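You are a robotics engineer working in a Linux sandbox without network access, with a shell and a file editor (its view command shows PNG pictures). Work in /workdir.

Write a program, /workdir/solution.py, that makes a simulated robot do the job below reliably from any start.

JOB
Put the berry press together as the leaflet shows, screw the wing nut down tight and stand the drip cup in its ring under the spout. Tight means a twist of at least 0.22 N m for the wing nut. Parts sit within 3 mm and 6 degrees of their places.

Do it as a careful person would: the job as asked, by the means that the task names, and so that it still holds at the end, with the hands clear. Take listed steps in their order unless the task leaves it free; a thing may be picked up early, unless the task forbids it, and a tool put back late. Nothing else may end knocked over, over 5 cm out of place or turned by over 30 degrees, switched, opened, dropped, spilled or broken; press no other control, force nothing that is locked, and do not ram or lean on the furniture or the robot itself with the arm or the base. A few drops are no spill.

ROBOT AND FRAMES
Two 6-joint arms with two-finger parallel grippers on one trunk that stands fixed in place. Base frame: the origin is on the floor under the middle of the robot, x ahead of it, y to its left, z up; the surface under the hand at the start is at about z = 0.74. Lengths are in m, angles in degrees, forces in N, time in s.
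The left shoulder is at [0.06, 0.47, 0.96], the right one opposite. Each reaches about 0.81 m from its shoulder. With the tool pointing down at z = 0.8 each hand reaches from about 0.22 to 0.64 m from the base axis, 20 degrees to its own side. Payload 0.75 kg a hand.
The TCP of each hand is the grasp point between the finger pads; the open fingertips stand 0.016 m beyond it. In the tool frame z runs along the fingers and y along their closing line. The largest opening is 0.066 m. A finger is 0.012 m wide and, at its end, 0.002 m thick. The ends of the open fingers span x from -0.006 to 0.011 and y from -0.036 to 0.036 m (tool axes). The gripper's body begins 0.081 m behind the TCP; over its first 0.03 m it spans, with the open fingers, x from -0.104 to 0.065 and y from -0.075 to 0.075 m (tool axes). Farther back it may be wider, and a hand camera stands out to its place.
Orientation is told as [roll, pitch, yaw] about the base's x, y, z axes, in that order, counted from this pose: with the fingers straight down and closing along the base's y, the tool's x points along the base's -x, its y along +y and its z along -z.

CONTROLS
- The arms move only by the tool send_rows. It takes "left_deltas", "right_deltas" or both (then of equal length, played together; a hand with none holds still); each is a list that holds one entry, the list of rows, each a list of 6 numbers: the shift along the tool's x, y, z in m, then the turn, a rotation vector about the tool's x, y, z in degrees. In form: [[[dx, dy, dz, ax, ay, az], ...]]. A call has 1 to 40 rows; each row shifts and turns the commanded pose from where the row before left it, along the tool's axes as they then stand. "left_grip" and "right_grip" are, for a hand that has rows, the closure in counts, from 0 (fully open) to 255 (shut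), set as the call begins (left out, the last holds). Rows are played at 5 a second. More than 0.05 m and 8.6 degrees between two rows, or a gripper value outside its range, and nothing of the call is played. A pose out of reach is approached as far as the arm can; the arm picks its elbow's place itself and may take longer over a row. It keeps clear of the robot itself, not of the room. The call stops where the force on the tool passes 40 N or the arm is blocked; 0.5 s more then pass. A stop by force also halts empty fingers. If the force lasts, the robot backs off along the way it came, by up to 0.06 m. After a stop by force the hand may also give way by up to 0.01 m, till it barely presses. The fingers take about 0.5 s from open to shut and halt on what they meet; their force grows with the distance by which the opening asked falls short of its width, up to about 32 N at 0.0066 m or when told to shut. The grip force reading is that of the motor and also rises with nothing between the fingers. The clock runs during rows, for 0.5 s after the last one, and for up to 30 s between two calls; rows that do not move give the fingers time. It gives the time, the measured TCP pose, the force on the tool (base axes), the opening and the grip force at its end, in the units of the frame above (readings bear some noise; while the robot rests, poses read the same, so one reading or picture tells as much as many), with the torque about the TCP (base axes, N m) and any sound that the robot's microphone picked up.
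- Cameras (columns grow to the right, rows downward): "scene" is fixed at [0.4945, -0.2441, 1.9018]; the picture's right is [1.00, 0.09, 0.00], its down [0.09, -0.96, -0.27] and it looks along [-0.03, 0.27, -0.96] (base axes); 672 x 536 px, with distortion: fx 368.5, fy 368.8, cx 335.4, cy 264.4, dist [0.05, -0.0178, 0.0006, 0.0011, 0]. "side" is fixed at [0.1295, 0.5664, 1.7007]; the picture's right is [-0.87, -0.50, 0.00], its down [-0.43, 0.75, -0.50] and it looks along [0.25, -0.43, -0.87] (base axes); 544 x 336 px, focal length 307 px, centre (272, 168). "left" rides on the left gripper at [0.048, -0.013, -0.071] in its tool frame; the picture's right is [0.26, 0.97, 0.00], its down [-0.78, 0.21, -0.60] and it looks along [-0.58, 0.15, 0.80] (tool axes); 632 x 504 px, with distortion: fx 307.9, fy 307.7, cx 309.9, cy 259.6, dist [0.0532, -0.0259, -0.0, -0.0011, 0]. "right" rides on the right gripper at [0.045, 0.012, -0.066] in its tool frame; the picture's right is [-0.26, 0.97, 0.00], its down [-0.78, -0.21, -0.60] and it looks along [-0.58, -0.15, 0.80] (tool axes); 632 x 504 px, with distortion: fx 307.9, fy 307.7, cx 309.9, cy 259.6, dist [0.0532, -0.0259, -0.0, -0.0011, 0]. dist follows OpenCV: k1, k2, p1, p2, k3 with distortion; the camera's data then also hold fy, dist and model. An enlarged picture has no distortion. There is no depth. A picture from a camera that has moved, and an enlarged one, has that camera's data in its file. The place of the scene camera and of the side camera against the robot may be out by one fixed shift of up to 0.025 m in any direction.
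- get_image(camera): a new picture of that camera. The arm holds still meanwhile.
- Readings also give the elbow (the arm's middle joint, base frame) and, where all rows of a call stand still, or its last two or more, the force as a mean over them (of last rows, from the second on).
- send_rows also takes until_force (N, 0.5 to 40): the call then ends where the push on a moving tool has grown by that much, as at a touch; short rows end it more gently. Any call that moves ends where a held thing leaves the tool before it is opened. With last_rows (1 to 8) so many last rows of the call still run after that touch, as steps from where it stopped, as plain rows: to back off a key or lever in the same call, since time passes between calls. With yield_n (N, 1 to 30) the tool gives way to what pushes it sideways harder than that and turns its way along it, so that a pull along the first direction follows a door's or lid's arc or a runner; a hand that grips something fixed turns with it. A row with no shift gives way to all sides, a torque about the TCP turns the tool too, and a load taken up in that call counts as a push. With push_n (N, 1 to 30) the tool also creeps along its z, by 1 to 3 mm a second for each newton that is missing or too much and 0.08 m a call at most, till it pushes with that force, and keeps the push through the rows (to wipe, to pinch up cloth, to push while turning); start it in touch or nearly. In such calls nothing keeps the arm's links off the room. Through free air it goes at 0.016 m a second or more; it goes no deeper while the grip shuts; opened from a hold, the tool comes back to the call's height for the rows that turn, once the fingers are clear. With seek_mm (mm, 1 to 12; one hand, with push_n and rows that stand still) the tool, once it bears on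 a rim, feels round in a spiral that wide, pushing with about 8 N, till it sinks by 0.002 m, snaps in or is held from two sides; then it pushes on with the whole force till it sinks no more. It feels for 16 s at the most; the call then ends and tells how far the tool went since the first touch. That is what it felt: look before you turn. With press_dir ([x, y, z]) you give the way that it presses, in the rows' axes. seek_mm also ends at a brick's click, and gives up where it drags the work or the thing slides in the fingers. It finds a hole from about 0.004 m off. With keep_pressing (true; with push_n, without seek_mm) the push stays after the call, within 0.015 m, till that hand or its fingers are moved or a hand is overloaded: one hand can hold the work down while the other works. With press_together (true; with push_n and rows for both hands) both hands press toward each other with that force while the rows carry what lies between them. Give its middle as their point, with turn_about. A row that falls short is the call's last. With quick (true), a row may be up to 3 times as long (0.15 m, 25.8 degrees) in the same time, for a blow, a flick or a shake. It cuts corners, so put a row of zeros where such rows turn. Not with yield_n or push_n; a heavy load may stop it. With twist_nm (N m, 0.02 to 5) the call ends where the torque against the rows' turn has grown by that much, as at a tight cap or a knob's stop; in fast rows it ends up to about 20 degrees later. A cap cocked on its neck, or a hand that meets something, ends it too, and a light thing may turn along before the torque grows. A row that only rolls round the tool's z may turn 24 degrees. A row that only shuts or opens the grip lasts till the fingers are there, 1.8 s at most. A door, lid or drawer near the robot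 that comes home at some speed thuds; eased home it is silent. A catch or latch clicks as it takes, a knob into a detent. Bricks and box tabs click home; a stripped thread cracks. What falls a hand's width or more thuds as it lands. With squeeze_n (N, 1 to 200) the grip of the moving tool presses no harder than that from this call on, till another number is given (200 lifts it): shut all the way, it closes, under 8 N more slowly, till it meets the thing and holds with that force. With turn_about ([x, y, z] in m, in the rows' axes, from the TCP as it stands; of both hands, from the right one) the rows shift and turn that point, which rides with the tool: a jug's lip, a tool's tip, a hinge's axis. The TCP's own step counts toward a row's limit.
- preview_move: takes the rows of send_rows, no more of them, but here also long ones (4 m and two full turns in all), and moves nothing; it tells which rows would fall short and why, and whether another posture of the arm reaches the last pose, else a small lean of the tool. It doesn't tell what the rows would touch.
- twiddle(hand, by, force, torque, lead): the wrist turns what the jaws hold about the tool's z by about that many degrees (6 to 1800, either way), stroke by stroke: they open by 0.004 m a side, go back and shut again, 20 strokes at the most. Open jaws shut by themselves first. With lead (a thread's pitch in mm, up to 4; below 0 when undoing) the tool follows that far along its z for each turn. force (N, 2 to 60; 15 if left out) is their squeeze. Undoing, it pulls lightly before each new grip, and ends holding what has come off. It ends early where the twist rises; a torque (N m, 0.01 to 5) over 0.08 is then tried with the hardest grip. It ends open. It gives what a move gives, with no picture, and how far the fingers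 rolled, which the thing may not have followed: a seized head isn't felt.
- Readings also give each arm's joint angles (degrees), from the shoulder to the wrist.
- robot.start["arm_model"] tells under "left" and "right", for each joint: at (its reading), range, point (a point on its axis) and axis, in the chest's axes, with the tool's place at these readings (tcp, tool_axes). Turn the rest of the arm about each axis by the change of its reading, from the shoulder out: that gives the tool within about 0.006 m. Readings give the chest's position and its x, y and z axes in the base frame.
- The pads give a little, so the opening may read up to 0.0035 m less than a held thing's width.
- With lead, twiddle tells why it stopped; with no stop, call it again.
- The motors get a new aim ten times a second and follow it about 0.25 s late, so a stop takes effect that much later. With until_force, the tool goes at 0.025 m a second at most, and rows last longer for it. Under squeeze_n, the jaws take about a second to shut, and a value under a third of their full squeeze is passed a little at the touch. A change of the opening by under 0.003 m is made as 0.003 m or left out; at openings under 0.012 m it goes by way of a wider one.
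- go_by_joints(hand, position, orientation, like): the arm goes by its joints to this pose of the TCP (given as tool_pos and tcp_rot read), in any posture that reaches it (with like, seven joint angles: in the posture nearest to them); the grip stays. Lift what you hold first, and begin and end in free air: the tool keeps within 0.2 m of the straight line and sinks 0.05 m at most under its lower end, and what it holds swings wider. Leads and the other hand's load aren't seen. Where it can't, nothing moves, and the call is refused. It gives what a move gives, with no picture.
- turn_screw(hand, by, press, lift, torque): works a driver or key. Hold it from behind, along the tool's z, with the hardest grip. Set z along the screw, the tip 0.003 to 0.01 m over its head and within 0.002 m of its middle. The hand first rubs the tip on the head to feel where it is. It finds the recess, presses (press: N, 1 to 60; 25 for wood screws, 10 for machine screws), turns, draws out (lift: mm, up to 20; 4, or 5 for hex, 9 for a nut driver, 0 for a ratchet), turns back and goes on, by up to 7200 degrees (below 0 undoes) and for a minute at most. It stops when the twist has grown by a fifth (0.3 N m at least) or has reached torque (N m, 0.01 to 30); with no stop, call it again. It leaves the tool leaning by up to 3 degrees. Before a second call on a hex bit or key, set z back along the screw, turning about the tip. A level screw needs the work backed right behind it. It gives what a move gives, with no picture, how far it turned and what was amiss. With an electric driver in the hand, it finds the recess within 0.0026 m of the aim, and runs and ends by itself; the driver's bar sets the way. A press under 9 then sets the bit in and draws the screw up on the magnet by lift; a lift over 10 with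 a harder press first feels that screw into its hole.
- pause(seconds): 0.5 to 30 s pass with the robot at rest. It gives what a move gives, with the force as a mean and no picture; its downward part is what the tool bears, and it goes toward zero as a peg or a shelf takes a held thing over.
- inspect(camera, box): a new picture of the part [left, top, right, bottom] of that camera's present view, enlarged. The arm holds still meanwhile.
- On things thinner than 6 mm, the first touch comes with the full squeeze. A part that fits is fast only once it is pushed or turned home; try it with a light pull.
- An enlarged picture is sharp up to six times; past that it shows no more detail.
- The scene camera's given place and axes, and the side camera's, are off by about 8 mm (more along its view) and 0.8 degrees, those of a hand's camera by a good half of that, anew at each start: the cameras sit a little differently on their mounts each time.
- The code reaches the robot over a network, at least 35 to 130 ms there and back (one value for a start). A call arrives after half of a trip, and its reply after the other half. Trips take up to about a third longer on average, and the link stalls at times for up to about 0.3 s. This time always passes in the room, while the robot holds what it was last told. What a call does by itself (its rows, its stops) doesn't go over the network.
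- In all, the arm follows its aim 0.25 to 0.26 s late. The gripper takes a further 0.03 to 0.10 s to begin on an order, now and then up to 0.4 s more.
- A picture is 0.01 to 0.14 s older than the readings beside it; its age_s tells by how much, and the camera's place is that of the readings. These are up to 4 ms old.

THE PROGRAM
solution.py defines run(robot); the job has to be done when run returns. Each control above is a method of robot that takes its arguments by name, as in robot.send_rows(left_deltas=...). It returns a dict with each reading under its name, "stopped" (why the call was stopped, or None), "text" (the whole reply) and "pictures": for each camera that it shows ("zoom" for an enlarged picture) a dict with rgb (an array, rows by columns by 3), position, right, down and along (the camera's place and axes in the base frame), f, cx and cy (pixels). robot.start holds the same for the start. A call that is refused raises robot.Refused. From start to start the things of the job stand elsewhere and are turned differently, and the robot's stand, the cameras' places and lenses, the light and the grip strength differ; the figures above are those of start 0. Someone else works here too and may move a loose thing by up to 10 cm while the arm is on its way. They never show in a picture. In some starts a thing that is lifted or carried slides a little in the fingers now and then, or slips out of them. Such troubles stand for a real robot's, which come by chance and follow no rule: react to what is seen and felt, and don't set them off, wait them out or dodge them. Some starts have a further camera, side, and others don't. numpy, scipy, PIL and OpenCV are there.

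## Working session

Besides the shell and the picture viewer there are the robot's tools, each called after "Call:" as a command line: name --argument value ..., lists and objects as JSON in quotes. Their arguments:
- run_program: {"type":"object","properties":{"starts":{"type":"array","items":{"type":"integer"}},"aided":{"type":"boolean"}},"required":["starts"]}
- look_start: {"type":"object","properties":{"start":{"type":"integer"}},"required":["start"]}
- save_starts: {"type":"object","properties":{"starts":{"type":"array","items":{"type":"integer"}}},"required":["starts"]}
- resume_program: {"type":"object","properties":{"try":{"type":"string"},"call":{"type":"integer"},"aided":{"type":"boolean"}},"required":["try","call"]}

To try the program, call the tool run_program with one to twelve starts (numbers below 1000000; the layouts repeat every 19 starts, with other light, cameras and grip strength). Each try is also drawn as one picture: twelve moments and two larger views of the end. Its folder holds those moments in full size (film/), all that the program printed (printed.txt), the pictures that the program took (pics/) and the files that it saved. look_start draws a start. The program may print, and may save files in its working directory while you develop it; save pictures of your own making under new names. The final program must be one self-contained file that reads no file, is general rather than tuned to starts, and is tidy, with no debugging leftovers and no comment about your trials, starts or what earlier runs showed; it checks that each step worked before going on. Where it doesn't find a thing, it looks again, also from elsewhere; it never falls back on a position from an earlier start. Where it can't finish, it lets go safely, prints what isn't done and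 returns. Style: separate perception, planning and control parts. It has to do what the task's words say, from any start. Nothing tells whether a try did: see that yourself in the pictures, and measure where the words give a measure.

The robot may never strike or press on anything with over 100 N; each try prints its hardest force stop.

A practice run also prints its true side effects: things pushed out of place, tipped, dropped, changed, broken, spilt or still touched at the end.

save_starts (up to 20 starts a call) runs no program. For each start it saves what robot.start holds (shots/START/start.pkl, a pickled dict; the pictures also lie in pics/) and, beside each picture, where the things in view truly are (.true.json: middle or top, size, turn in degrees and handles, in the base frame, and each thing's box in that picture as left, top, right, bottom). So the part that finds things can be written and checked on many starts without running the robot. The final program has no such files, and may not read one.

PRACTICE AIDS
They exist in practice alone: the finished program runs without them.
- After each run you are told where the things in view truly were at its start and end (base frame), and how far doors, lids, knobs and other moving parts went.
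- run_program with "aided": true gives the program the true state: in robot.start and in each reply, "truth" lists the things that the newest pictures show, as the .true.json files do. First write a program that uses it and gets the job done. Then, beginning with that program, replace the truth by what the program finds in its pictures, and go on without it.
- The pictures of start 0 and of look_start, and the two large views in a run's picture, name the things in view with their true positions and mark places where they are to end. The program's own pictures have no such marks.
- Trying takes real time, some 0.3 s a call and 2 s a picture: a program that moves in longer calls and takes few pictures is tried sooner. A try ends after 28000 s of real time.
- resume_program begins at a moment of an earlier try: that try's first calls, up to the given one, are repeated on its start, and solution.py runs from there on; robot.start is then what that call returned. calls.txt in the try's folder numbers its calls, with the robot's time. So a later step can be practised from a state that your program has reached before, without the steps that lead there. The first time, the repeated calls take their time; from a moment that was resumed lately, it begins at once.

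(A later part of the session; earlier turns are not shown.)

```bash
cd /workdir && cat src/20_models* src/30_vision*
```

```text
# ======================================================================================
# Models of the press, its parts and the gripper (sizes in mm, as the cameras see them)
# ======================================================================================

# The press frame lies on the table under the spindle, with x toward the spout.
POCKET_RADIUS, POCKET_TOP, DISH_FLOOR = 55 * MM, 88.3 * MM, 74 * MM
SPINDLE_TOP, RING_X, BOARD_TOP = 206.4 * MM, 132.8 * MM, 18 * MM
THREAD_START, STACK_TOP, PITCH = 198 * MM, 186 * MM, 2 * MM  # the way of the nut
SHOULDER = 60 * MM  # the height on a stave at which the hoop rests


def press_shape():
    red = [tube(85.5, 89.6, 79.3, 93)] + [box((88, 111.3), ys, (72.1, 85.8)) for ys in ((11.2, 13.8), (-13.8, -11.2))]
    for k in range(8):
        red += [box(xs, ys, (73, 88.3), k * math.pi / 4)
                for xs, ys in (((44.65, 47.75), (-19.3, 19.3)), ((62.25, 65.35), (-19.3, 19.3)),
                               ((47.75, 62.25), (16.2, 19.3)), ((47.75, 62.25), (-19.3, -16.2)))]
    steel = [tube(0, 7.9, 119, 204), tube(0, 6.5, 202, 206.4), tube(28.1, 31.6, 17.8, 22.8, 132.8)]
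    hidden = [tube(0, 85.5, 70, 74), tube(0, 8, 74, 120), box((80, 111), (-11, 11), (71, 73))]

    def keep(p):
        at_spout = (p[:, 0] > 80) & (p[:, 0] < 91) & (np.abs(p[:, 1]) < 16)
        return ~at_spout & (np.abs(p[:, 2] - 119) > 1) & (np.abs(p[:, 2] - 204) > 0.1)

    return Shape({"red": red, "steel": steel, "wood": [box((-95.9, 178.8), (-104, 104), (0, 17.8))], None: hidden},
                 4 * MM, keep)


PRESS = press_shape()
PRESS_BULK = Shape({None: [box((-96, 179), (-104, 104), (0, 18)), tube(0, 66, 18, 70), tube(0, 89, 68, 74),
                           tube(85, 90, 70, 93), tube(44.5, 68, 70, 88), box((85, 112), (-14, 14), (70, 86)),
                           tube(0, 8, 70, 206), tube(28, 31.6, 18, 23, 132.8)]})
RACK = Shape({"tray": [box((-127.5, 127.5), (-160.7, 160.7), (0, 8))]
              + [box((-75.3, 75.3), (y - 4, y + 4), (8, 18)) for y in (43.7, 113.5)]
              + [box((x - 20.6, x + 20.6), (y - 11.8, y + 11.8), (8, 20))
                 for x in (-93.4, -31.1, 31.1, 93.4) for y in (-55.7, -125.9)]}, 6 * MM)
TRAY = Shape({"tray": [box((-124.7, 124.7), (-160.9, 160.9), (0, 8))], None: [tube(0, 13, 8, 16, 87, 5)]}, 6 * MM)
LEAFLET = Shape({"paper": [Block(np.array([(x, y + back, z) for x in (-210, 210) for y, z in ((0, 1), (150, 261))
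                                           for back in (0, 4)]) * MM)],
                 None: [box((-210, 210), (4, 190), (0, 3))]}, 8 * MM, lambda p: p[:, 2] < 130)


def stave_shape():
    def block(*levels):
        return Block(np.array([(x * a, y * b, z) for a, b, z in levels for x in (-1, 1) for y in (-1, 1)]) * MM)
    return Shape({"wood": [block((6, 15, 0), (7, 16, 1.1), (7, 16, 60)),
                           block((3.05, 16, 59), (3.05, 16, 75), (1.05, 14, 78))]}, 2 * MM)


def barred(colour, ring, xs, half_width, zs):
    """A ring with two opposite bars along x."""
    bars = [box(np.multiply(xs, side), (-half_width, half_width), zs) for side in (-1, 1)]
    return Shape({colour: [ring] + bars}, 2.5 * MM)


class Kind:
    """A sort of part. Its frame lies in the middle of its foot, with z up as it is built in.

    pinches lists where the finger pads may take it: (point in mm, closing direction in
    degrees or None for any, width in mm, extra cost). fold is its symmetry about z, 0 if round.
    """

    def __init__(self, name, count, fold, shape, pinches, leans=()):
        self.name, self.count, self.fold, self.shape, self.pinches = name, count, fold, shape, pinches
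        self.turns = np.array([upright((0, 0, 0), yaw * DEG) for yaw in range(0, 360, 180 if fold else 15)])
        self.postures = [[turn(Z * yaw * DEG) for yaw in (range(0, 180, 12) if fold else [0])]]
        self.postures += [[turn(Z * yaw * DEG) @ turn(lean * DEG) for yaw in range(0, 360, 12)] for lean in leans]
        self.height = shape.corners[:, 2].max()
        self.radius = np.hypot(*shape.corners[:, :2].T).max()
        self.colour = shape.colours[0]
        self.points = np.vstack([shape.corners] + [solid.edges(9 * MM)[:, :3] for solid in shape.solids])


SIEVE = Kind("sieve disc", 1, 0, Shape({"steel": [tube(0, 42, 2.9, 3), tube(8.4, 13, 2.95, 22)]}, 2.5 * MM),
             [((0, 0, 15), None, 26, 0)])
STAVE = Kind("stave", 8, 2, stave_shape(),
             [((0, 0, 52), 0, 14, 0), ((0, 0, 36), 0, 14, 0.3), ((0, 0, 72), 0, 6, 0.6), ((0, 0, 12), 0, 14, 1.5),
              ((0, 0, 50), 90, 32, 1.0), ((0, 0, 32), 90, 32, 1.3), ((0, 0, 12), 90, 32, 1.8), ((0, 0, 68), 90, 32, 2.0)],
             leans=(90 * Y, 70 * Y, 50 * Y, 90 * X, 68 * X))
HOOP = Kind("hoop", 1, 2, barred("steel", tube(60.8, 64.5, 0, 13.6), (63, 87.7), 5.8, (1, 12.8)),
            [((x, 0, 8), 90, 12, 0) for x in (77, -77)]
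            + [(turn(Z * yaw * DEG) @ (62.6, 0, 8), yaw, 3.7, 2.0) for yaw in (45, 90, 135, 225, 270, 315)])
LUGS = Shape({"steel": HOOP.shape.solids[1:]}, 2.5 * MM, lambda p: np.abs(p[:, 0]) > 66)
PLATE = Kind("press plate", 1, 0, Shape({"wood": [tube(0, 44, 0, 14), tube(8.5, 17, 13, 60)]}, 2.5 * MM),
             [((0, 0, 50), None, 34, 0)])
SPACER = Kind("spacer block", 2, 0, Shape({"brown": [tube(9, 25, 0, 11)]}, 2 * MM), [((0, 0, 8.5), None, 50, 0)])
WASHER = Kind("thrust washer", 1, 0, Shape({"brass": [tube(8.8, 18, 0, 8)]}, 2 * MM), [((0, 0, 7), None, 36, 0)])
NUT = Kind("wing nut", 1, 2, barred("black", tube(8.4, 16, 0, 24), (14, 45), 5.1, (7.7, 22.5)),
           [((0, 0, 15), 90 + askew, 32, (askew / 50) ** 2) for askew in (0, 15, -15, 30, -30, 42, -42)]
           + [((x, 0, 15), 90, 10.2, 1.0) for x in (33, -33)])
CUP = Kind("drip cup", 1, 0, Shape({"pale": [tube(23.8, 27, 1.8, 33.5), tube(0, 25, 0, 3)]}, 2.5 * MM),
           [((0, 0, 24), None, 54, 0)])
KINDS = (SIEVE, STAVE, HOOP, PLATE, SPACER, WASHER, NUT, CUP)

# The gripper, in the tool frame. PAD is the middle of the patch that holds a part.
PAD, FINGERTIP = np.array([3.5, 0, 9]) * MM, np.array([3.6, 0, 16]) * MM
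FULL_OPENING, FOREARM_RADIUS = 66 * MM, 38 * MM
BULGES = np.array([(53, 0, -82), (-104, 0, -116), (0, 66, -88), (0, -66, -88)]) * MM


def finger_blocks(opening, side):
    """The wedge at the end of a finger and the thick part behind it."""
    def block(*levels):
        return Block(np.array([(x, side * (opening / MM / 2 + y), z) for xs, ys, z in levels
                               for x in xs for y in ys]) * MM)
    knee = ((-19.9, 18.9), (5.1, 24.5), -36)
    return block(((-1.2, 8.5), (0, 1.7), 16), knee), block(knee, ((-27, 29), (6, 26.5), -44), ((-27, 29), (7, 26.5), -74))


@functools.lru_cache(maxsize=64)
def fingers(opening_mm):
    """Both fingers at an opening, for finding them in a picture and for what they hide."""
    wedges, stems = zip(*(finger_blocks(opening_mm * MM, side) for side in (-1, 1)))
    return Shape({"black": list(wedges), None: list(stems)}, 1.5 * MM, lambda p: p[:, 2] > -22)


@functools.lru_cache(maxsize=256)
def hand_balls(opening_mm):
    """Balls that stand for the whole hand in clearance checks: middles and radii."""
    def lattice(xs, ys, zs, radius):
        return [(*point, radius) for point in itertools.product(xs, ys, zs)]

    balls = []
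    for z in (16, 12, 7, 1, -6, -14, -23, -33, -44, -56, -68):
        x0, x1, y0, y1 = (np.interp(-z, (-16, 36, 46, 74), values) for values in
                          ((-1.2, -19.9, -27, -27), (8.5, 18.9, 28, 28), (0, 5.1, 6, 7), (1.7, 24.5, 26, 26)))
        radius = (16 - z) * 0.05
        ys = np.linspace(y0 + radius / 2, y1 - radius / 2, 2 if z > -10 else 3) + opening_mm / 2
        balls += lattice(np.linspace(x0 + radius / 2, x1 - radius / 2, 3 if z > -10 else 5), [*ys, *-ys], [z], radius)
    balls += lattice((-11, 11), np.linspace(-66, 66, 10), (-88,), 18)
    balls += lattice((-22, 22), (-12, 12), (-100, -122), 20)
    balls += lattice((34, 53), (-12, 12), (-82,), 17)
    balls += lattice((-58, -78, -98), (-12, 12), (-122,), 26)
    balls += lattice((0,), (0,), (-150, -175, -200), 42)
    balls = np.array(balls) * MM
    return balls[:, :3], balls[:, 3]
# ======================================================================================
# Perception: pictures and model fitting
# ======================================================================================

# Colour classes after white balance: ranges of log(R/G), log(G/B) and of the brightness
# relative to the table top. The first two are corrected for the paling of bright colours.
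COLOURS = {
    "red": ((0.50, 3.0), (-0.6, 0.7), (0.02, 1.4)),
    "wood": ((0.215, 0.50), (0.325, 0.85), (0.18, 2.2)),
    "tray": ((0.12, 0.26), (0.16, 0.35), (0.25, 1.2)),
    "brown": ((0.235, 0.65), (0.04, 0.37), (0.08, 1.0)),
    "brass": ((0.15, 0.70), (0.80, 4.0), (0.12, 2.0)),
    "pale": ((-0.10, 0.11), (-0.10, 0.20), (0.40, 3.0)),
    "paper": ((-0.10, 0.11), (-0.06, 0.20), (1.15, 3.0)),
    "steel": ((-0.12, 0.30), (-0.12, 0.30), (0.20, 3.0)),
    "black": ((-0.11, 0.13), (-0.11, 0.15), (0.0, 0.52)),
}
ORIENTATIONS = 8


def white_point(rgb):
    """Colour of the grey table top in a picture."""
    pixels = rgb[::3, ::3].reshape(-1, 3).astype(float) + 1
    tint, level = np.diff(np.log(pixels), axis=1), pixels.mean(1)
    middle, lit = np.zeros(2), level > 0.42 * np.percentile(level, 97)
    for width in (0.2, 0.12, 0.07, 0.05):
        grey = lit & (np.abs(tint - middle).max(1) < width)
        if grey.sum() < 50:
            return np.full(3, np.percentile(level, 75))
        middle = np.median(tint[grey], axis=0)
    colour = np.exp(np.r_[0, np.cumsum(middle)])
    return colour / colour.mean() * np.percentile(level[grey], 40)


def exposed_white(rgb, tint):
    """The table's colour in a picture of a camera whose tint is known but whose exposure varies."""
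    pixels = rgb[::3, ::3].reshape(-1, 3) / (tint / tint.mean()) + 1
    level = pixels.mean(1)
    grey = (np.abs(np.diff(np.log(pixels), axis=1)).max(1) < 0.06) & (level > 0.9 * level.mean())
    white = np.percentile(level[grey], 40) if grey.mean() > 0.03 else 1.55 * level.mean()
    return tint / tint.mean() * white


def colour_match(rgb, name):
    """How well white-balanced colours fit a class, from 0 to 1."""
    log, level = np.log(rgb + 0.03), (rgb[..., 0] + rgb[..., 1] + rgb[..., 2]) / 3
    gain = 0.7 + 0.55 * level
    values = (gain * (log[..., 0] - log[..., 1]), gain * (log[..., 1] - log[..., 2]), level)
    match = 1.0
    for value, (low, high), soft in zip(values, COLOURS[name], (0.05, 0.07, 0.08)):
        match = match * np.clip(np.minimum(value - low, high - value) / soft + 0.5, 0, 1)
    return match


class View:
    """One picture with its camera. T takes the camera's axes to the base frame."""

    def __init__(self, picture, white, T=None, blur=0.7):
        self.raw = picture["rgb"]
        self.height, self.width = self.raw.shape[:2]
        self.rgb = cv2.GaussianBlur(self.raw.astype(np.float32) / np.float32(white), (0, 0), blur)
        self.focal = np.array([picture["f"], picture.get("fy", picture["f"])], float)
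        self.centre = np.array([picture["cx"], picture["cy"]], float) - 0.5
        self.dist = np.array(picture.get("dist", np.zeros(5)), float)
        self.T = camera_frame(picture) if T is None else T
        self.usable = np.ones((self.height, self.width), bool)
        self._maps = {}

    @property
    def eye(self):
        return self.T[:3, 3]

    def depth(self, points):
        return (points - self.eye) @ self.T[:3, 2]

    def project(self, points):
        local = (np.asarray(points) - self.eye) @ self.T[:3, :3]
        depth = np.maximum(local[..., 2], 1e-4)
        x, y = local[..., 0] / depth, local[..., 1] / depth
        k1, k2, p1, p2, k3 = self.dist
        r2 = np.minimum(x * x + y * y, 2.2)
        gain = 1 + r2 * (k1 + r2 * (k2 + r2 * k3))
        bent = np.stack([x * gain + 2 * p1 * x * y + p2 * (r2 + 2 * x * x),
                         y * gain + 2 * p2 * x * y + p1 * (r2 + 2 * y * y)], -1)
        return bent * self.focal + self.centre

    def rays(self, pixels):
        flat = (np.reshape(pixels, (-1, 1, 2)) - self.centre) / self.focal
        flat = cv2.undistortPoints(flat, np.eye(3), self.dist)[:, 0]
        return unit(np.c_[flat, np.ones(len(flat))] @ self.T[:3, :3].T)

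    def at_height(self, pixels, z):
        rays = self.rays(pixels)
        return self.eye + rays * ((z - self.eye[2]) / np.minimum(rays[:, 2], -1e-3))[:, None]

    def scale(self, point):
        """Pixels per metre at a point."""
        return self.focal[0] / max(self.depth(point), 0.01)

    def shows(self, pixels, margin=2):
        u, v = np.rint(np.clip(np.moveaxis(pixels, -1, 0), -1e5, 1e5)).astype(int)
        inside = (u >= margin) & (v >= margin) & (u < self.width - margin) & (v < self.height - margin)
        return inside & self.usable[np.clip(v, 0, self.height - 1), np.clip(u, 0, self.width - 1)]

    def sample(self, image, pixels):
        return cv2.remap(image, np.float32(pixels), None, cv2.INTER_LINEAR, borderMode=cv2.BORDER_REPLICATE)

    def window(self, point, half, resolution):
        """A small square view that looks straight at a point, and its pixels' places in this one."""
        R = turn_between(self.T[:3, 2], point - self.eye) @ self.T[:3, :3]
        size, focal = 2 * half + 1, resolution * np.linalg.norm(point - self.eye)
        line = (np.arange(2 * size) - size + 0.5) / (2 * focal)
        points = self.eye + np.dstack([*np.meshgrid(line, line), np.ones((2 * size, 2 * size))]) @ R.T
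        pixels = np.float32(self.project(points))
        rgb, pixels = (cv2.resize(image, (size, size), interpolation=cv2.INTER_AREA)
                       for image in (self.sample(self.rgb, pixels), pixels))
        window = View(dict(rgb=rgb, f=focal, cx=size / 2, cy=size / 2), 1, frame(self.eye, R), blur=0.4)
        window.usable = self.shows(pixels)
        return window, pixels

    def outline(self, shape, T):
        """Mask of the pixels that the hulls of a shape's solids cover."""
        mask = np.zeros((self.height, self.width), np.uint8)
        for solid in shape.solids:
            corners = apply(T, solid.corners)
            if self.depth(corners).min() > 0.01:
                cv2.fillConvexPoly(mask, cv2.convexHull(np.int32(self.project(corners).round())), 1)
        return mask > 0

    def colour_map(self, name):
        if name not in self._maps:
            self._maps[name] = colour_match(self.rgb, name).astype(np.float32)
        return self._maps[name]

    def edge_maps(self):
        """For each edge direction, how near each pixel is to such an edge (0 to 1)."""
        if "edges" not in self._maps:
            level = self.rgb.mean(2) + 0.08
            mix = np.float32([[1 / 3, 1 / 3, 1 / 3], [1, -1, 0], [0, 1, -1]])
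            channels = self.rgb @ mix.T
            gx, gy = (cv2.Sobel(channels, cv2.CV_32F, i, 1 - i) / (4 * level[..., None]) for i in (1, 0))
            xx, xy, yy = (gx * gx).sum(2), (gx * gy).sum(2), (gy * gy).sum(2)
            size = np.sqrt(np.hypot(xx - yy, 2 * xy))
            strength = np.clip((size - 0.03) / (size + 0.05), 0, 1) * self.usable
            direction = np.arctan2(2 * xy, xx - yy)
            self._maps["edges"] = np.stack([
                cv2.GaussianBlur(strength * np.maximum(np.cos(direction - k * 2 * math.pi / ORIENTATIONS), 0) ** 2,
                                 (0, 0), 1.0) for k in range(ORIENTATIONS)]).astype(np.float32)
        return self._maps["edges"]


def camera_frame(picture):
    axes = np.array([picture["right"], picture["down"], picture["along"]], float).T
    return frame(picture["position"], Rotation.from_matrix(axes).as_matrix())


class Contour:
    """The edge points of a shape that a view can see, with their normals in the picture.

    A normal points off the shape at an outline and toward the darker face at a crease.
    """

    def __init__(self, view, shape, T, others=(), most=400):
        eye = apply(inverse(T), view.eye)
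        rows = shape.edges(eye)
        to_eye = unit(eye - rows[:, :3])
        facing = np.c_[(rows[:, 6:9] * to_eye).sum(1), (rows[:, 9:12] * to_eye).sum(1)]
        light = np.c_[rows[:, 6:9] @ T[2, :3], rows[:, 9:12] @ T[2, :3]]
        crease = facing.min(1) > 0
        faint = (np.abs(light[:, 0] - light[:, 1]) < 0.45) | (facing.min(1) < 0.06)
        keep = (facing.max(1) > 0) & ~(crease & faint)
        lengths = keep * np.linalg.norm(np.cross(rows[:, 3:6], to_eye), axis=1)
        keep &= np.diff(np.floor(np.cumsum(np.minimum(1.25 * lengths, 1))), prepend=0) > 0
        self.possible = max(keep.sum(), 1)
        world = apply(T, rows[:, :3])
        keep &= (view.depth(world) > 0.01) & view.shows(view.project(world), 4)
        index = np.flatnonzero(keep)
        lifted = apply(T, rows[index, :3] + 0.35 * MM * (rows[index, 6:9] + rows[index, 9:12] + to_eye[index]))
        for solid, place in ((shape, T), *others):
            back = inverse(place)
            clear = ~solid.blocks_view(apply(back, lifted), apply(back, view.eye))
            index, lifted = index[clear], lifted[clear]
        self.seen = len(index)
        if len(index) > most:
            index = index[np.linspace(0, len(index) - 1, most).astype(int)]
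        rows, facing, light, self.crease = rows[index], facing[index], light[index], crease[index]
        first = np.where(self.crease, light[:, 0] > light[:, 1], facing[:, 0] > facing[:, 1])
        own = np.where(first[:, None], rows[:, 6:9], rows[:, 9:12])
        other = np.where(first[:, None], rows[:, 9:12], rows[:, 6:9])
        self.on_top = np.where(first, light[:, 0], light[:, 1]) > 0.8
        self.colours = [(name, rows[:, 12] == k) for k, name in enumerate(shape.colours)]
        self.local, self.points = rows[:, :3], apply(T, rows[:, :3])
        self.pixels = view.project(self.points)
        tangent = unit(view.project(apply(T, self.local + 1e-4 * rows[:, 3:6])) - self.pixels)
        self.normals = np.c_[-tangent[:, 1], tangent[:, 0]]
        off_face = other + own * np.where(self.crease, -(own * other).sum(1), 1)[:, None]
        outward = view.project(apply(T, self.local + 1e-4 * off_face)) - self.pixels
        self.normals *= np.where((outward * self.normals).sum(1) < 0, -1, 1)[:, None]

    def __len__(self):
        return len(self.points)

    def jacobian(self, view, origin):
        """Motion of each point along its normal, in pixels, per step of the shape."""
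        rate = np.stack([((view.project(self.points + 1e-5 * axis) - self.pixels) * self.normals).sum(1)
                         for axis in np.eye(3)], 1) / 1e-5
        return np.c_[rate, np.cross(self.points - origin, rate)]

    def candidates(self, view, reach):
        """Offsets and weights of the picture's edges along each normal."""
        steps = np.arange(-reach - 4, reach + 5)
        line = self.pixels[:, None] + steps[:, None] * self.normals[:, None]
        across = 1.3 * np.c_[-self.normals[:, 1], self.normals[:, 0]][:, None]
        rgb = sum(view.sample(view.rgb, line + side * across) for side in (-1, 0, 1)) / 3
        change, mean = rgb[:, 2:] - rgb[:, :-2], (rgb[:, 2:] + rgb[:, :-2]) / 2 + 0.06
        level = mean.mean(2)
        darker = -change.mean(2) / level
        tint = np.linalg.norm(change + darker[..., None] * mean, axis=2) / level
        size = np.hypot(darker, 2.5 * tint) * level
        before, here, after = size[:, 1:-3], size[:, 2:-2], size[:, 3:-1]
        contrast = here / level[:, 2:-2]
        match = np.zeros(rgb.shape[:2])
        for name, chosen in self.colours:
            match[chosen] = colour_match(rgb[chosen], name)
        inner, outer = np.maximum(match[:, :-6], match[:, 1:-5]), np.maximum(match[:, 5:-1], match[:, 6:])
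        wrong_way = np.where(darker[:, 2:-2] < 0, outer, 0) * np.where(self.crease | self.on_top, 0.85, 0.2)[:, None]
        weight = np.clip((contrast - 0.02) / (contrast + 0.05), 0, 1) * (0.15 + 0.85 * inner) * (1 - wrong_way)
        weight *= np.where(self.crease[:, None], 0.3 + 0.7 * outer, 1 - 0.3 * outer)
        weight *= (here > before) & (here >= after) & view.shows(line[:, 3:-3])
        offset = steps[3:-3] + 0.5 * (after - before) / np.maximum(2 * here - before - after, 1e-6)
        best = np.argsort(-weight, axis=1)[:, :3 + reach // 4]
        return np.take_along_axis(offset, best, 1), np.take_along_axis(weight, best, 1)


class Fit:
    """Result of fitting a shape to a picture."""

    def __init__(self, T, cov, quality=0.0, seen=0.0, support=0.0):
        self.T, self.cov, self.quality, self.seen, self.support = T, cov, quality, seen, support
        self.merit = quality * min(1.0, 0.4 + 0.8 * seen)

    def sigma(self):
        return np.sqrt(np.diag(self.cov))


def emphasis(J, information):
    """Weights of the contour points that let a short edge, which alone pins down some motion, count like a long one."""
    leverage = ((J @ np.linalg.inv(J.T @ J * (50 / len(J)) + information)) * J).sum(1)
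    return 0.4 / len(J) + 0.6 * leverage / leverage.sum()


def best_step(J, offsets, weights, cov, mean, reach):
    """Random search for the step that puts the most contour points on edges."""
    random = np.random.default_rng(0)
    grid = np.arange(-reach - 1, reach + 2)
    information, middle, width = np.linalg.inv(cov), mean, cov
    best, shares = np.zeros(6), emphasis(J, information)
    for blur in (0.3 * reach, 0.2 * reach, 0.13 * reach, 0.08 * reach):
        table = (weights[..., None] * np.exp(-0.5 * ((grid - offsets[..., None]) / max(blur, 1.0)) ** 2)).max(1)
        table[:, [0, -1]] = 0
        steps = np.vstack([best, middle + random.standard_normal((500, 6)) @ np.linalg.cholesky(width).T])
        cells = np.clip(np.rint(steps @ J.T) + reach + 1, 0, len(grid) - 1).astype(int)
        away = steps - mean
        score = table[np.arange(len(J)), cells] @ shares - 0.003 * ((away @ information) * away).sum(1)
        elite = steps[np.argsort(-score)[:30]]
        best, middle, width = elite[0], elite[:10].mean(0), np.cov(elite.T) + 0.01 * cov
    return best


def refine(view, shape, T, cov, others=(), start=None, reach=None):
    """Fits a shape's edges to the picture, given a prior pose T and its covariance."""
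    prior, information = T, np.linalg.inv(cov)
    T = T if start is None else start
    fit = Fit(T, cov)
    for stage, widths in enumerate(((2.5, 1.8), (1.8, 1.3, 1.0), (1.0, 0.8, 0.8))):
        contour = Contour(view, shape, T, others, 200 if stage == 0 else 400)
        if len(contour) < 12:
            return Fit(prior, cov)
        J, mean = contour.jacobian(view, T[:3, 3]), step_between(T, prior)
        doubt = np.percentile(np.sqrt(((J @ cov) * J).sum(1)), 80)
        span = int(np.clip(2.5 * doubt if reach is None else reach, 4, 30)) if stage == 0 else 4
        offsets, weights = contour.candidates(view, span)
        step = np.zeros(6)
        if span > 4:
            narrowed = cov * min(1.0, (span / (2.5 * doubt)) ** 2)
            step = best_step(J, offsets, weights, narrowed, mean if start is None else step, span)
        trust = min(1.0, 50 / len(contour)) / 0.5 ** 2
        for width in widths:
            support = weights * np.exp(-0.5 * ((offsets - (J @ step)[:, None]) / width) ** 2)
            target = np.take_along_axis(offsets, support.argmax(1)[:, None], 1)[:, 0]
            weighted = J.T * (support.max(1) * trust)
            total = weighted @ J + information
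            step = np.linalg.solve(total, weighted @ target + information @ mean)
        T = moved(T, step)
        errors, strengths = np.abs(offsets - (J @ step)[:, None]), np.minimum(weights / 0.4, 1)
        fit = Fit(T, np.linalg.inv(total), (strengths * (errors < 1.2)).max(1).mean(), contour.seen / contour.possible,
                  (strengths / (1 + (errors / 1.5) ** 3)).max(1) @ emphasis(J, information))
    return fit


def thorough_fit(view, shape, T, cov, others=(), start=None, reach=None, hops=12):
    """Refines a pose, then hops along the directions that the picture pins down least, in case a better fit lies there."""
    random, information = np.random.default_rng(0), np.linalg.inv(cov)

    def rated(fit):
        away = step_between(T, fit.T)
        fit.merit = fit.support * min(1.0, 0.4 + 0.8 * fit.seen) - 0.003 * min(away @ information @ away, 30)
        return fit

    best = rated(refine(view, shape, T, cov, others, start, reach))
    for hop in range(hops):
        loose = np.linalg.inv(0.5 * information + np.linalg.inv(best.cov) / (100, 400, 1600)[hop % 3])
        step = np.linalg.cholesky(loose) @ random.standard_normal(6) * (hop < hops - 1)
        fit = rated(refine(view, shape, T, cov, others, moved(best.T, step), 7))
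        best = fit if fit.merit > best.merit else best
    return best


def slide_search(view, shape, poses, radius, others=(), worth=None, resolution=550):
    """Slides the contour of each pose over the picture; returns (score, pose) pairs, best first.

    The poses lie close together and slide level. worth weighs the picture's pixels.
    """
    middle = np.mean([apply(T, shape.middle) for T in poses], axis=0)
    reach, half = int(radius * resolution) + 1, int((radius + 1.3 * shape.radius) * resolution) + 8
    window, source = view.window(middle, half, resolution)
    weight = 1.0 if worth is None else view.sample(worth, source)
    size = (2 * reach + 1,) * 2
    edges, colours = (sliding_window_view(maps, size, axis=(1, 2)) for maps in (
        window.edge_maps(), np.stack([window.colour_map(name) * weight for name in shape.colours])))
    remoteness = 0.03 * (np.square(np.indices(size) - reach)).sum(0) / reach ** 2
    results = []
    for T in poses:
        contour = Contour(window, shape, T, others, 64)
        if len(contour) < 12:
            continue

        def at(offset):
            corner = np.rint(contour.pixels + offset * contour.normals).astype(int) - reach
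            return np.clip(corner, 0, window.width - size[0]).T[::-1]

        bins = np.rint(np.arctan2(*contour.normals.T[::-1]) * ORIENTATIONS / math.pi).astype(int) % ORIENTATIONS
        kinds = np.argmax([chosen for _, chosen in contour.colours], axis=0)
        inside, outside = colours[(kinds, *at(-1.3))], colours[(kinds, *at(2.2))]
        outside[~contour.crease] = 1 - outside[~contour.crease]
        edge = edges[(bins, *at(0))]
        score = (0.2 * edge + inside * (0.8 * edge + 0.25 * outside)).mean(0)
        score *= min(1.0, 0.5 + 0.7 * contour.seen / contour.possible)
        row, column = np.unravel_index(np.argmax(score - remoteness), size)
        point = apply(T, shape.middle)
        place = window.at_height(window.project(point) + [column - reach, row - reach], point[2])[0]
        results.append((score[row, column], shifted(T, place - point)))
    return sorted(results, key=lambda pair: -pair[0])
```

```bash
cd /workdir && cat src/32_mosaic* src/35_cal* src/36_world* src/37_detect* 
```

```text
def overhead_picture(wide, tiles, scale=1250):
    """Joins enlarged pictures of the scene camera into one that looks straight down on the table."""
    whole = View(wide, np.ones(3))
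    eye, size = whole.eye, np.array([1.7, 0.8]) * scale
    width, height = size.astype(int)
    picture = dict(rgb=np.zeros((height, width, 3), np.uint8), position=eye, right=-Y, down=-X, along=-Z,
                   f=scale * (eye[2] - TABLE_Z), cx=(0.85 - eye[1]) * scale, cy=(0.92 - eye[0]) * scale)
    grid = np.stack(np.meshgrid(np.arange(4.5, width, 10), np.arange(4.5, height, 10)), -1)
    table = View(picture, np.ones(3)).at_height(grid, TABLE_Z).reshape(*grid.shape[:2], 3)

    def pixels_in(view):
        return cv2.resize(np.float32(view.project(table)), (width, height), interpolation=cv2.INTER_LINEAR)

    base = whole.sample(np.float32(whole.raw), pixels_in(whole))
    total, weights = base * 1e-3, np.full((height, width), 1e-3, np.float32)
    for tile in tiles:
        view = View(tile, np.ones(3))
        u, v = cv2.split(pixels_in(view))
        weight = np.clip(np.minimum(np.minimum(u, view.width - 1 - u), np.minimum(v, view.height - 1 - v)), 0, 20)
        x, y, w, h = cv2.boundingRect(np.uint8(weight > 0))
        if min(w, h) > 20:
            part = np.s_[y:y + h, x:x + w]
            rgb = view.sample(np.float32(view.raw), np.dstack([u[part], v[part]]))
            gain = np.median(((base[part] + 2) / (rgb + 2))[::4, ::4][weight[part][::4, ::4] > 0], axis=0)
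            total[part] += rgb * gain * weight[part][..., None]
            weights[part] += weight[part]
    picture["rgb"] = np.uint8(np.clip(total / weights[..., None], 0, 255))
    return picture
class Calibration:
    """Kalman filter for the errors of the joints' readings and of the scene camera's place.

    Its state also holds the pose of the press, which serves as the common landmark.
    """

    PARTS = {"left": slice(0, 6), "right": slice(6, 12), "scene": slice(12, 18), "press": slice(18, 24)}
    UNMODELLED = (1.5 * MM, 0.45 * DEG)

    def __init__(self, scene, press):
        self.offsets = {hand: np.zeros(6) for hand in HANDS}
        self.scene, self.press = scene, press
        joints = np.diag((np.array([1.2, 1.2, 1.2, 2.5, 2.0, 1.5]) * DEG) ** 2)
        self.cov = block_diag(joints, joints, spread(15 * MM, 1 * DEG),
                              spread((40 * MM, 40 * MM, 1 * MM), (0.05 * DEG, 0.05 * DEG, 6 * DEG)))

    def sensitivity(self, arm, T, own):
        """How a body at T seems to move, seen from an arm or the scene camera, per error of the state."""
        H = np.zeros((6, 24))
        if arm is None:
            name, origin, J = "scene", self.scene[:3, 3], np.eye(6)
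        else:
            name, origin, J = arm.name, arm.pose[:3, 3], arm.kin.jacobian(arm.q)
        H[:, self.PARTS[name]] = -lever(T[:3, 3] - origin) @ J
        if own is None:
            H[:, self.PARTS["press"]] = np.eye(6)
        return H

    def doubt(self, arm, T, own=None):
        """Covariance of the apparent pose of the press, or of another body whose own covariance is given."""
        H = self.sensitivity(arm, T, own)
        cov = H @ self.cov @ H.T + (0 if own is None else own)
        if arm is None:
            return cov + spread(0.3 * MM, 0.2 * DEG)
        return cov + spread_about(T, arm.pose[:3, 3], spread(*self.UNMODELLED))

    def learn(self, arm, fit, T, own=None):
        """Takes in a fit that had T and its doubt() as the prior."""
        prior = self.doubt(arm, T, own)
        gain = self.cov @ self.sensitivity(arm, T, own).T @ np.linalg.inv(prior)
        change = gain @ step_between(T, fit.T)
        self.cov = self.cov - gain @ (prior - fit.cov) @ gain.T
        for hand in HANDS:
            self.offsets[hand] = self.offsets[hand] + change[self.PARTS[hand]]
        self.scene = moved(self.scene, change[self.PARTS["scene"]])
        self.press = moved(self.press, change[self.PARTS["press"]])
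class Item:
    """A thing on the table: a fixture, or a part if it has a kind.

    A placed part is built in. A fresh one has been measured from close by.
    """

    def __init__(self, shape, T, kind=None):
        self.shape, self.T, self.kind = shape, T, kind
        self.placed = False
        self.fresh = False

    @property
    def middle(self):
        return apply(self.T, self.shape.middle)

    def distance(self, points):
        return self.shape.distance(apply(inverse(self.T), points))


class World:
    """What is known of the things on the table."""

    def __init__(self, calibration):
        self.calibration = calibration
        self.fixtures, self.parts, self.extent = [], [], np.zeros((0, 2))
        self.press_item = Item(PRESS_BULK, calibration.press)

    @property
    def press(self):
        return self.calibration.press

    def move_press(self, T):
        for part in self.parts:
            if part.placed:
                part.T = T @ inverse(self.press) @ part.T
        self.calibration.press = T

    def items(self, without=()):
        self.press_item.T = self.press
        return [item for item in [self.press_item] + self.fixtures + self.parts if item not in without]

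    def sights(self, without=()):
        """Shapes and poses of what may hide something."""
        return [(item.shape, item.T) for item in self.items(without)]

    def note_extent(self):
        """Whatever lies between things that stand on the table is table too."""
        feet = [apply(item.T, item.shape.solids[0].corners) for item in self.items() if not item.placed]
        points = np.vstack([self.extent] + [foot[foot[:, 2] < TABLE_Z + 12 * MM, :2] for foot in feet])
        self.extent = points[ConvexHull(points).vertices]

    def on_table(self, points):
        sides = ConvexHull(self.extent).equations
        return (points[:, :2] @ sides[:, :2].T + sides[:, 2]).max(1) < -10 * MM

    def ground(self, points, slabs_only=False):
        """Height of the table, or of a low fixture on it, under each point."""
        levels = TABLE_Z + np.arange(0.5, 22) * MM
        probes = np.repeat(np.array(points, float)[..., None, :], len(levels), axis=-2)
        probes[..., 2] = levels
        inside = np.any([solid.distance(apply(inverse(item.T), probes)) < 0 for item in self.items(self.parts)
                         for solid in item.shape.solids[:1 if slabs_only else None]], axis=0)
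        return TABLE_Z + (inside * np.arange(1, len(levels) + 1)).max(-1) * MM

    def rest(self, kind, T, eye):
        """The pose moved along the line of sight onto the ground, and tipped as the ground demands."""
        for _ in range(2):
            points, middle = apply(T, kind.points), apply(T, kind.shape.middle)
            if kind is STAVE or kind is WASHER:
                lowest = points[points[:, 2] < points[:, 2].min() + 3 * MM]
                gaps = lowest[:, 2] - np.percentile(self.ground(lowest, kind is STAVE), 65 if kind is STAVE else 95)
            else:
                gaps, arms = points[:, 2] - self.ground(points), np.c_[np.ones(len(points)), (points - middle)[:, :2]]
                plane = linprog([1, 0, 0], -arms, gaps, bounds=[(None, None), (-0.4, 0.4), (-0.4, 0.4)]).x
                T, gaps = turned_about(T, middle, [plane[2], -plane[1], 0]), gaps + arms[:, 1:] @ plane[1:]
            T = shifted(T, (middle - eye) / (eye[2] - middle[2]) * gaps.min())
        return T

    def misfit(self, kind, T):
        """How far a part that rests on the table or a slab seems to float over it, by errors of measuring."""
        points = apply(T, kind.points)
        lowest = points[points[:, 2] < points[:, 2].min() + 3 * MM]
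        gap = lowest[:, 2].min() - np.percentile(self.ground(lowest, slabs_only=True), 65)
        return gap if gap < 5 * MM else 0.0

    def levelled(self, kind, T):
        """The pose set upright, if it is nearly so and the ground bears the part all round; else the pose as it is."""
        if kind is None or angle_between(T[:3, 2], Z) > (8 if kind is STAVE else 25) * DEG:
            return T
        middle = apply(T, kind.shape.middle)
        level = turned_about(T, middle, turn_vector(turn_between(T[:3, 2], Z)))
        feet = apply(level, kind.points[kind.points[:, 2] < 4 * MM])
        heights = self.ground(feet, slabs_only=kind is STAVE)
        bearings = np.sort(np.arctan2(*(feet - middle)[heights > heights.max() - MM].T[1::-1]))
        return level if np.diff(np.r_[bearings, bearings[0] + 2 * math.pi]).max() < 160 * DEG else T

    def props_up(self, kind, T):
        """Whether anything stands near enough to the raised part of a leaning body to bear it."""
        points = apply(T, kind.points)
        points = points[points[:, 2] > points[:, 2].min() + 7 * MM]
        return any(item.distance(points).min() < 6 * MM for item in self.items())
ON_TABLE = spread((5 * MM, 5 * MM, 1 * MM), (0.1 * DEG, 0.1 * DEG, 2 * DEG))


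def find_press(view):
    """A first calibration from the press in the overhead view, or None."""
    mask = cv2.morphologyEx(np.uint8(view.colour_map("red") > 0.5), cv2.MORPH_OPEN, np.ones((5, 5)))
    _, _, stats, middles = cv2.connectedComponentsWithStats(mask)
    for k in np.argsort(-stats[1:, 4])[:2] + 1:
        place = view.at_height(middles[k], TABLE_Z + DISH_FLOOR)[0] - DISH_FLOOR * Z
        poses = [upright(place, yaw * DEG) for yaw in range(0, 360, 6)]
        for _, T in slide_search(view, PRESS, poses, 25 * MM, resolution=400)[:1]:
            calibration = Calibration(view.T, T)
            fit = refine(view, PRESS, T, calibration.doubt(None, T), reach=10)
            if fit.quality > 0.55:
                calibration.learn(None, fit, T)
                return calibration
    return None


def find_fixtures(view, world):
    """Finds the two trays beside the press and the leaflet behind it. The trays level the scene camera."""
    calibration, found = world.calibration, []
    for shape, places in ((RACK, [(-0.3, 0)]), (TRAY, [(0.33, 0)]), (LEAFLET, [(-0.22, 0.27), (0, 0.27), (0.22, 0.27)])):
        view.T, hits = calibration.scene, []
        for x, y in places:
            poses = [world.press @ upright([x, y, 0], yaw * DEG) for yaw in range(-21, 22, 3)]
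            hits += slide_search(view, shape, poses, 130 * MM, resolution=300)[:1]
        for _, T in sorted(hits, key=lambda pair: -pair[0])[:1]:
            fit = refine(view, shape, T, calibration.doubt(None, T, ON_TABLE), reach=14)
            if fit.quality > 0.45:
                found.append((shape, inverse(view.T) @ fit.T))
                if shape is not LEAFLET:
                    calibration.learn(None, fit, T, ON_TABLE)
    view.T = calibration.scene
    for shape, seen in found:
        T = view.T @ seen
        world.fixtures.append(Item(shape, upright([*T[:2, 3], TABLE_Z], heading(T))))


def fit_resting(view, world, kind, T, others, worth):
    """Refines a rough pose of a part on the table, and rates how well it explains the picture."""
    lying = T[2, 2] < 0.9
    for again in range(2):
        start = world.rest(kind, T, view.eye)
        slope = 7 * DEG if lying else 1 * DEG + 0.3 * angle_between(start[:3, 2], Z)
        cov = spread_about(start, start[:3, 3] if lying else apply(start, kind.shape.middle),
                           spread((3 * MM, 3 * MM, 1.5 * MM), (slope, slope, 6 * DEG)))
        fit = refine(view, kind.shape, start, cov, others)
        T = fit.T
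        if fit.merit < 0.35:
            break
        if kind is HOOP and not again:
            turns = [T @ upright((0, 0, 0), yaw * DEG) for yaw in range(0, 180, 3)]
            T = slide_search(view, LUGS, turns, 0, resolution=1000)[0][1]
    contour = Contour(view, kind.shape, fit.T, others, 100)
    if len(contour) < 12:
        return Fit(T, cov)
    fit.merit *= min(1.0, 0.15 + view.sample(worth, (contour.pixels - 3 * contour.normals)[None]).mean())
    if kind is STAVE:
        beyond = (contour.pixels + 4 * contour.normals)[None]
        outside = view.sample(np.uint8(view.outline(kind.shape, fit.T)), beyond) == 0
        spill = view.sample(view.colour_map(kind.colour), beyond) * (view.sample(worth, beyond) > 0.9)
        fit.merit *= 1 - 0.6 * spill[outside].sum() / (outside.sum() + 1)
        if 0.12 < fit.T[2, 2] < 0.9 and not world.props_up(kind, fit.T):
            fit.merit *= 0.8
    inside = np.min([item.distance(apply(fit.T, kind.points)) for item in world.items()], axis=0)
    inside = (inside < -1.5 * MM) & (apply(fit.T, kind.points)[:, 2] > TABLE_Z + 10 * MM)
    fit.merit *= 1 - min(0.5, 2 * inside.mean())
    return fit


def detect(view, world, kind, lying=False, least=0.5):
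    """Adds to the world the parts of a kind that it lacks and that the view shows."""
    worth = np.ones((view.height, view.width), np.float32)
    for item in world.items():
        if item.kind or item.shape in (PRESS_BULK, LEAFLET):
            worth[view.outline(item.shape, item.T)] = 0.0 if item.kind is kind else 0.45
    cell = float(np.clip(4 * MM * (view.eye[2] - TABLE_Z) / kind.height, 25 * MM, 110 * MM))
    cells = [np.array([x, y, TABLE_Z]) for x in np.arange(0.16 + cell, 0.8 + cell, 1.8 * cell)
             for y in np.arange(-0.8 + cell, 0.8 + cell, 1.8 * cell)]
    hunches = {}
    while sum(part.kind is kind for part in world.parts) < kind.count:
        others, fresh = world.sights(), cv2.integral(view.colour_map(kind.colour) * (worth > 0.9))
        for k, place in enumerate(cells):
            if k not in hunches:
                hunches[k] = [fit_resting(view, world, kind, T, others, worth)
                              for T in rough_poses(view, kind, place, cell, lying, worth, fresh)]
        best = max(itertools.chain(*hunches.values()), key=lambda fit: fit.merit, default=None)
        if best is None or best.merit < least:
            return
        part = Item(kind.shape, best.T, kind)
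        part.merit = best.merit  #D
        world.parts.append(part)
        worth[view.outline(part.shape, part.T)] = 0
        hunches = {k: fits for k, fits in hunches.items()
                   if all(np.linalg.norm(apply(fit.T, kind.shape.middle) - part.middle) > 55 * MM for fit in fits)}


def rough_poses(view, kind, place, cell, lying, worth, fresh):
    """Likely poses of a kind near a place. fresh sums up the unexplained pixels of its colour."""
    middle = place + Z * kind.height / 2
    pixel, scale = view.project(middle), view.scale(middle)
    (u0, v0), (u1, v1) = (np.clip(pixel + side * cell * scale, 0, (view.width, view.height)).astype(int)
                          for side in (-1, 1))
    if view.depth(middle) < 0.05 or fresh[v1, u1] - fresh[v0, u1] - fresh[v1, u0] + fresh[v0, u0] < 1e-4 * scale ** 2:
        return []
    found = []
    for postures in kind.postures if lying else kind.postures[:1]:
        poses = [frame(place - R @ kind.shape.middle * [1, 1, 0] + Z * (4 * MM - (kind.shape.corners @ R[2]).min()), R)
                 for R in postures]
        found += slide_search(view, kind.shape, poses, cell, worth=worth)[:3 if kind is STAVE else 1]
    bar = max([0.25] + [0.75 * score for score, _ in found])
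    return [T for score, T in found if score > bar]


def detect_all(view, world):
    """Looks for all missing parts: first those that are plain to see, then the doubtful ones."""
    for kind in (PLATE, SIEVE, CUP, SPACER, WASHER, NUT, HOOP, STAVE):
        detect(view, world, kind, least=0.66 if kind is STAVE else 0.5)
    detect(view, world, STAVE, lying=True, least=0.42)
```

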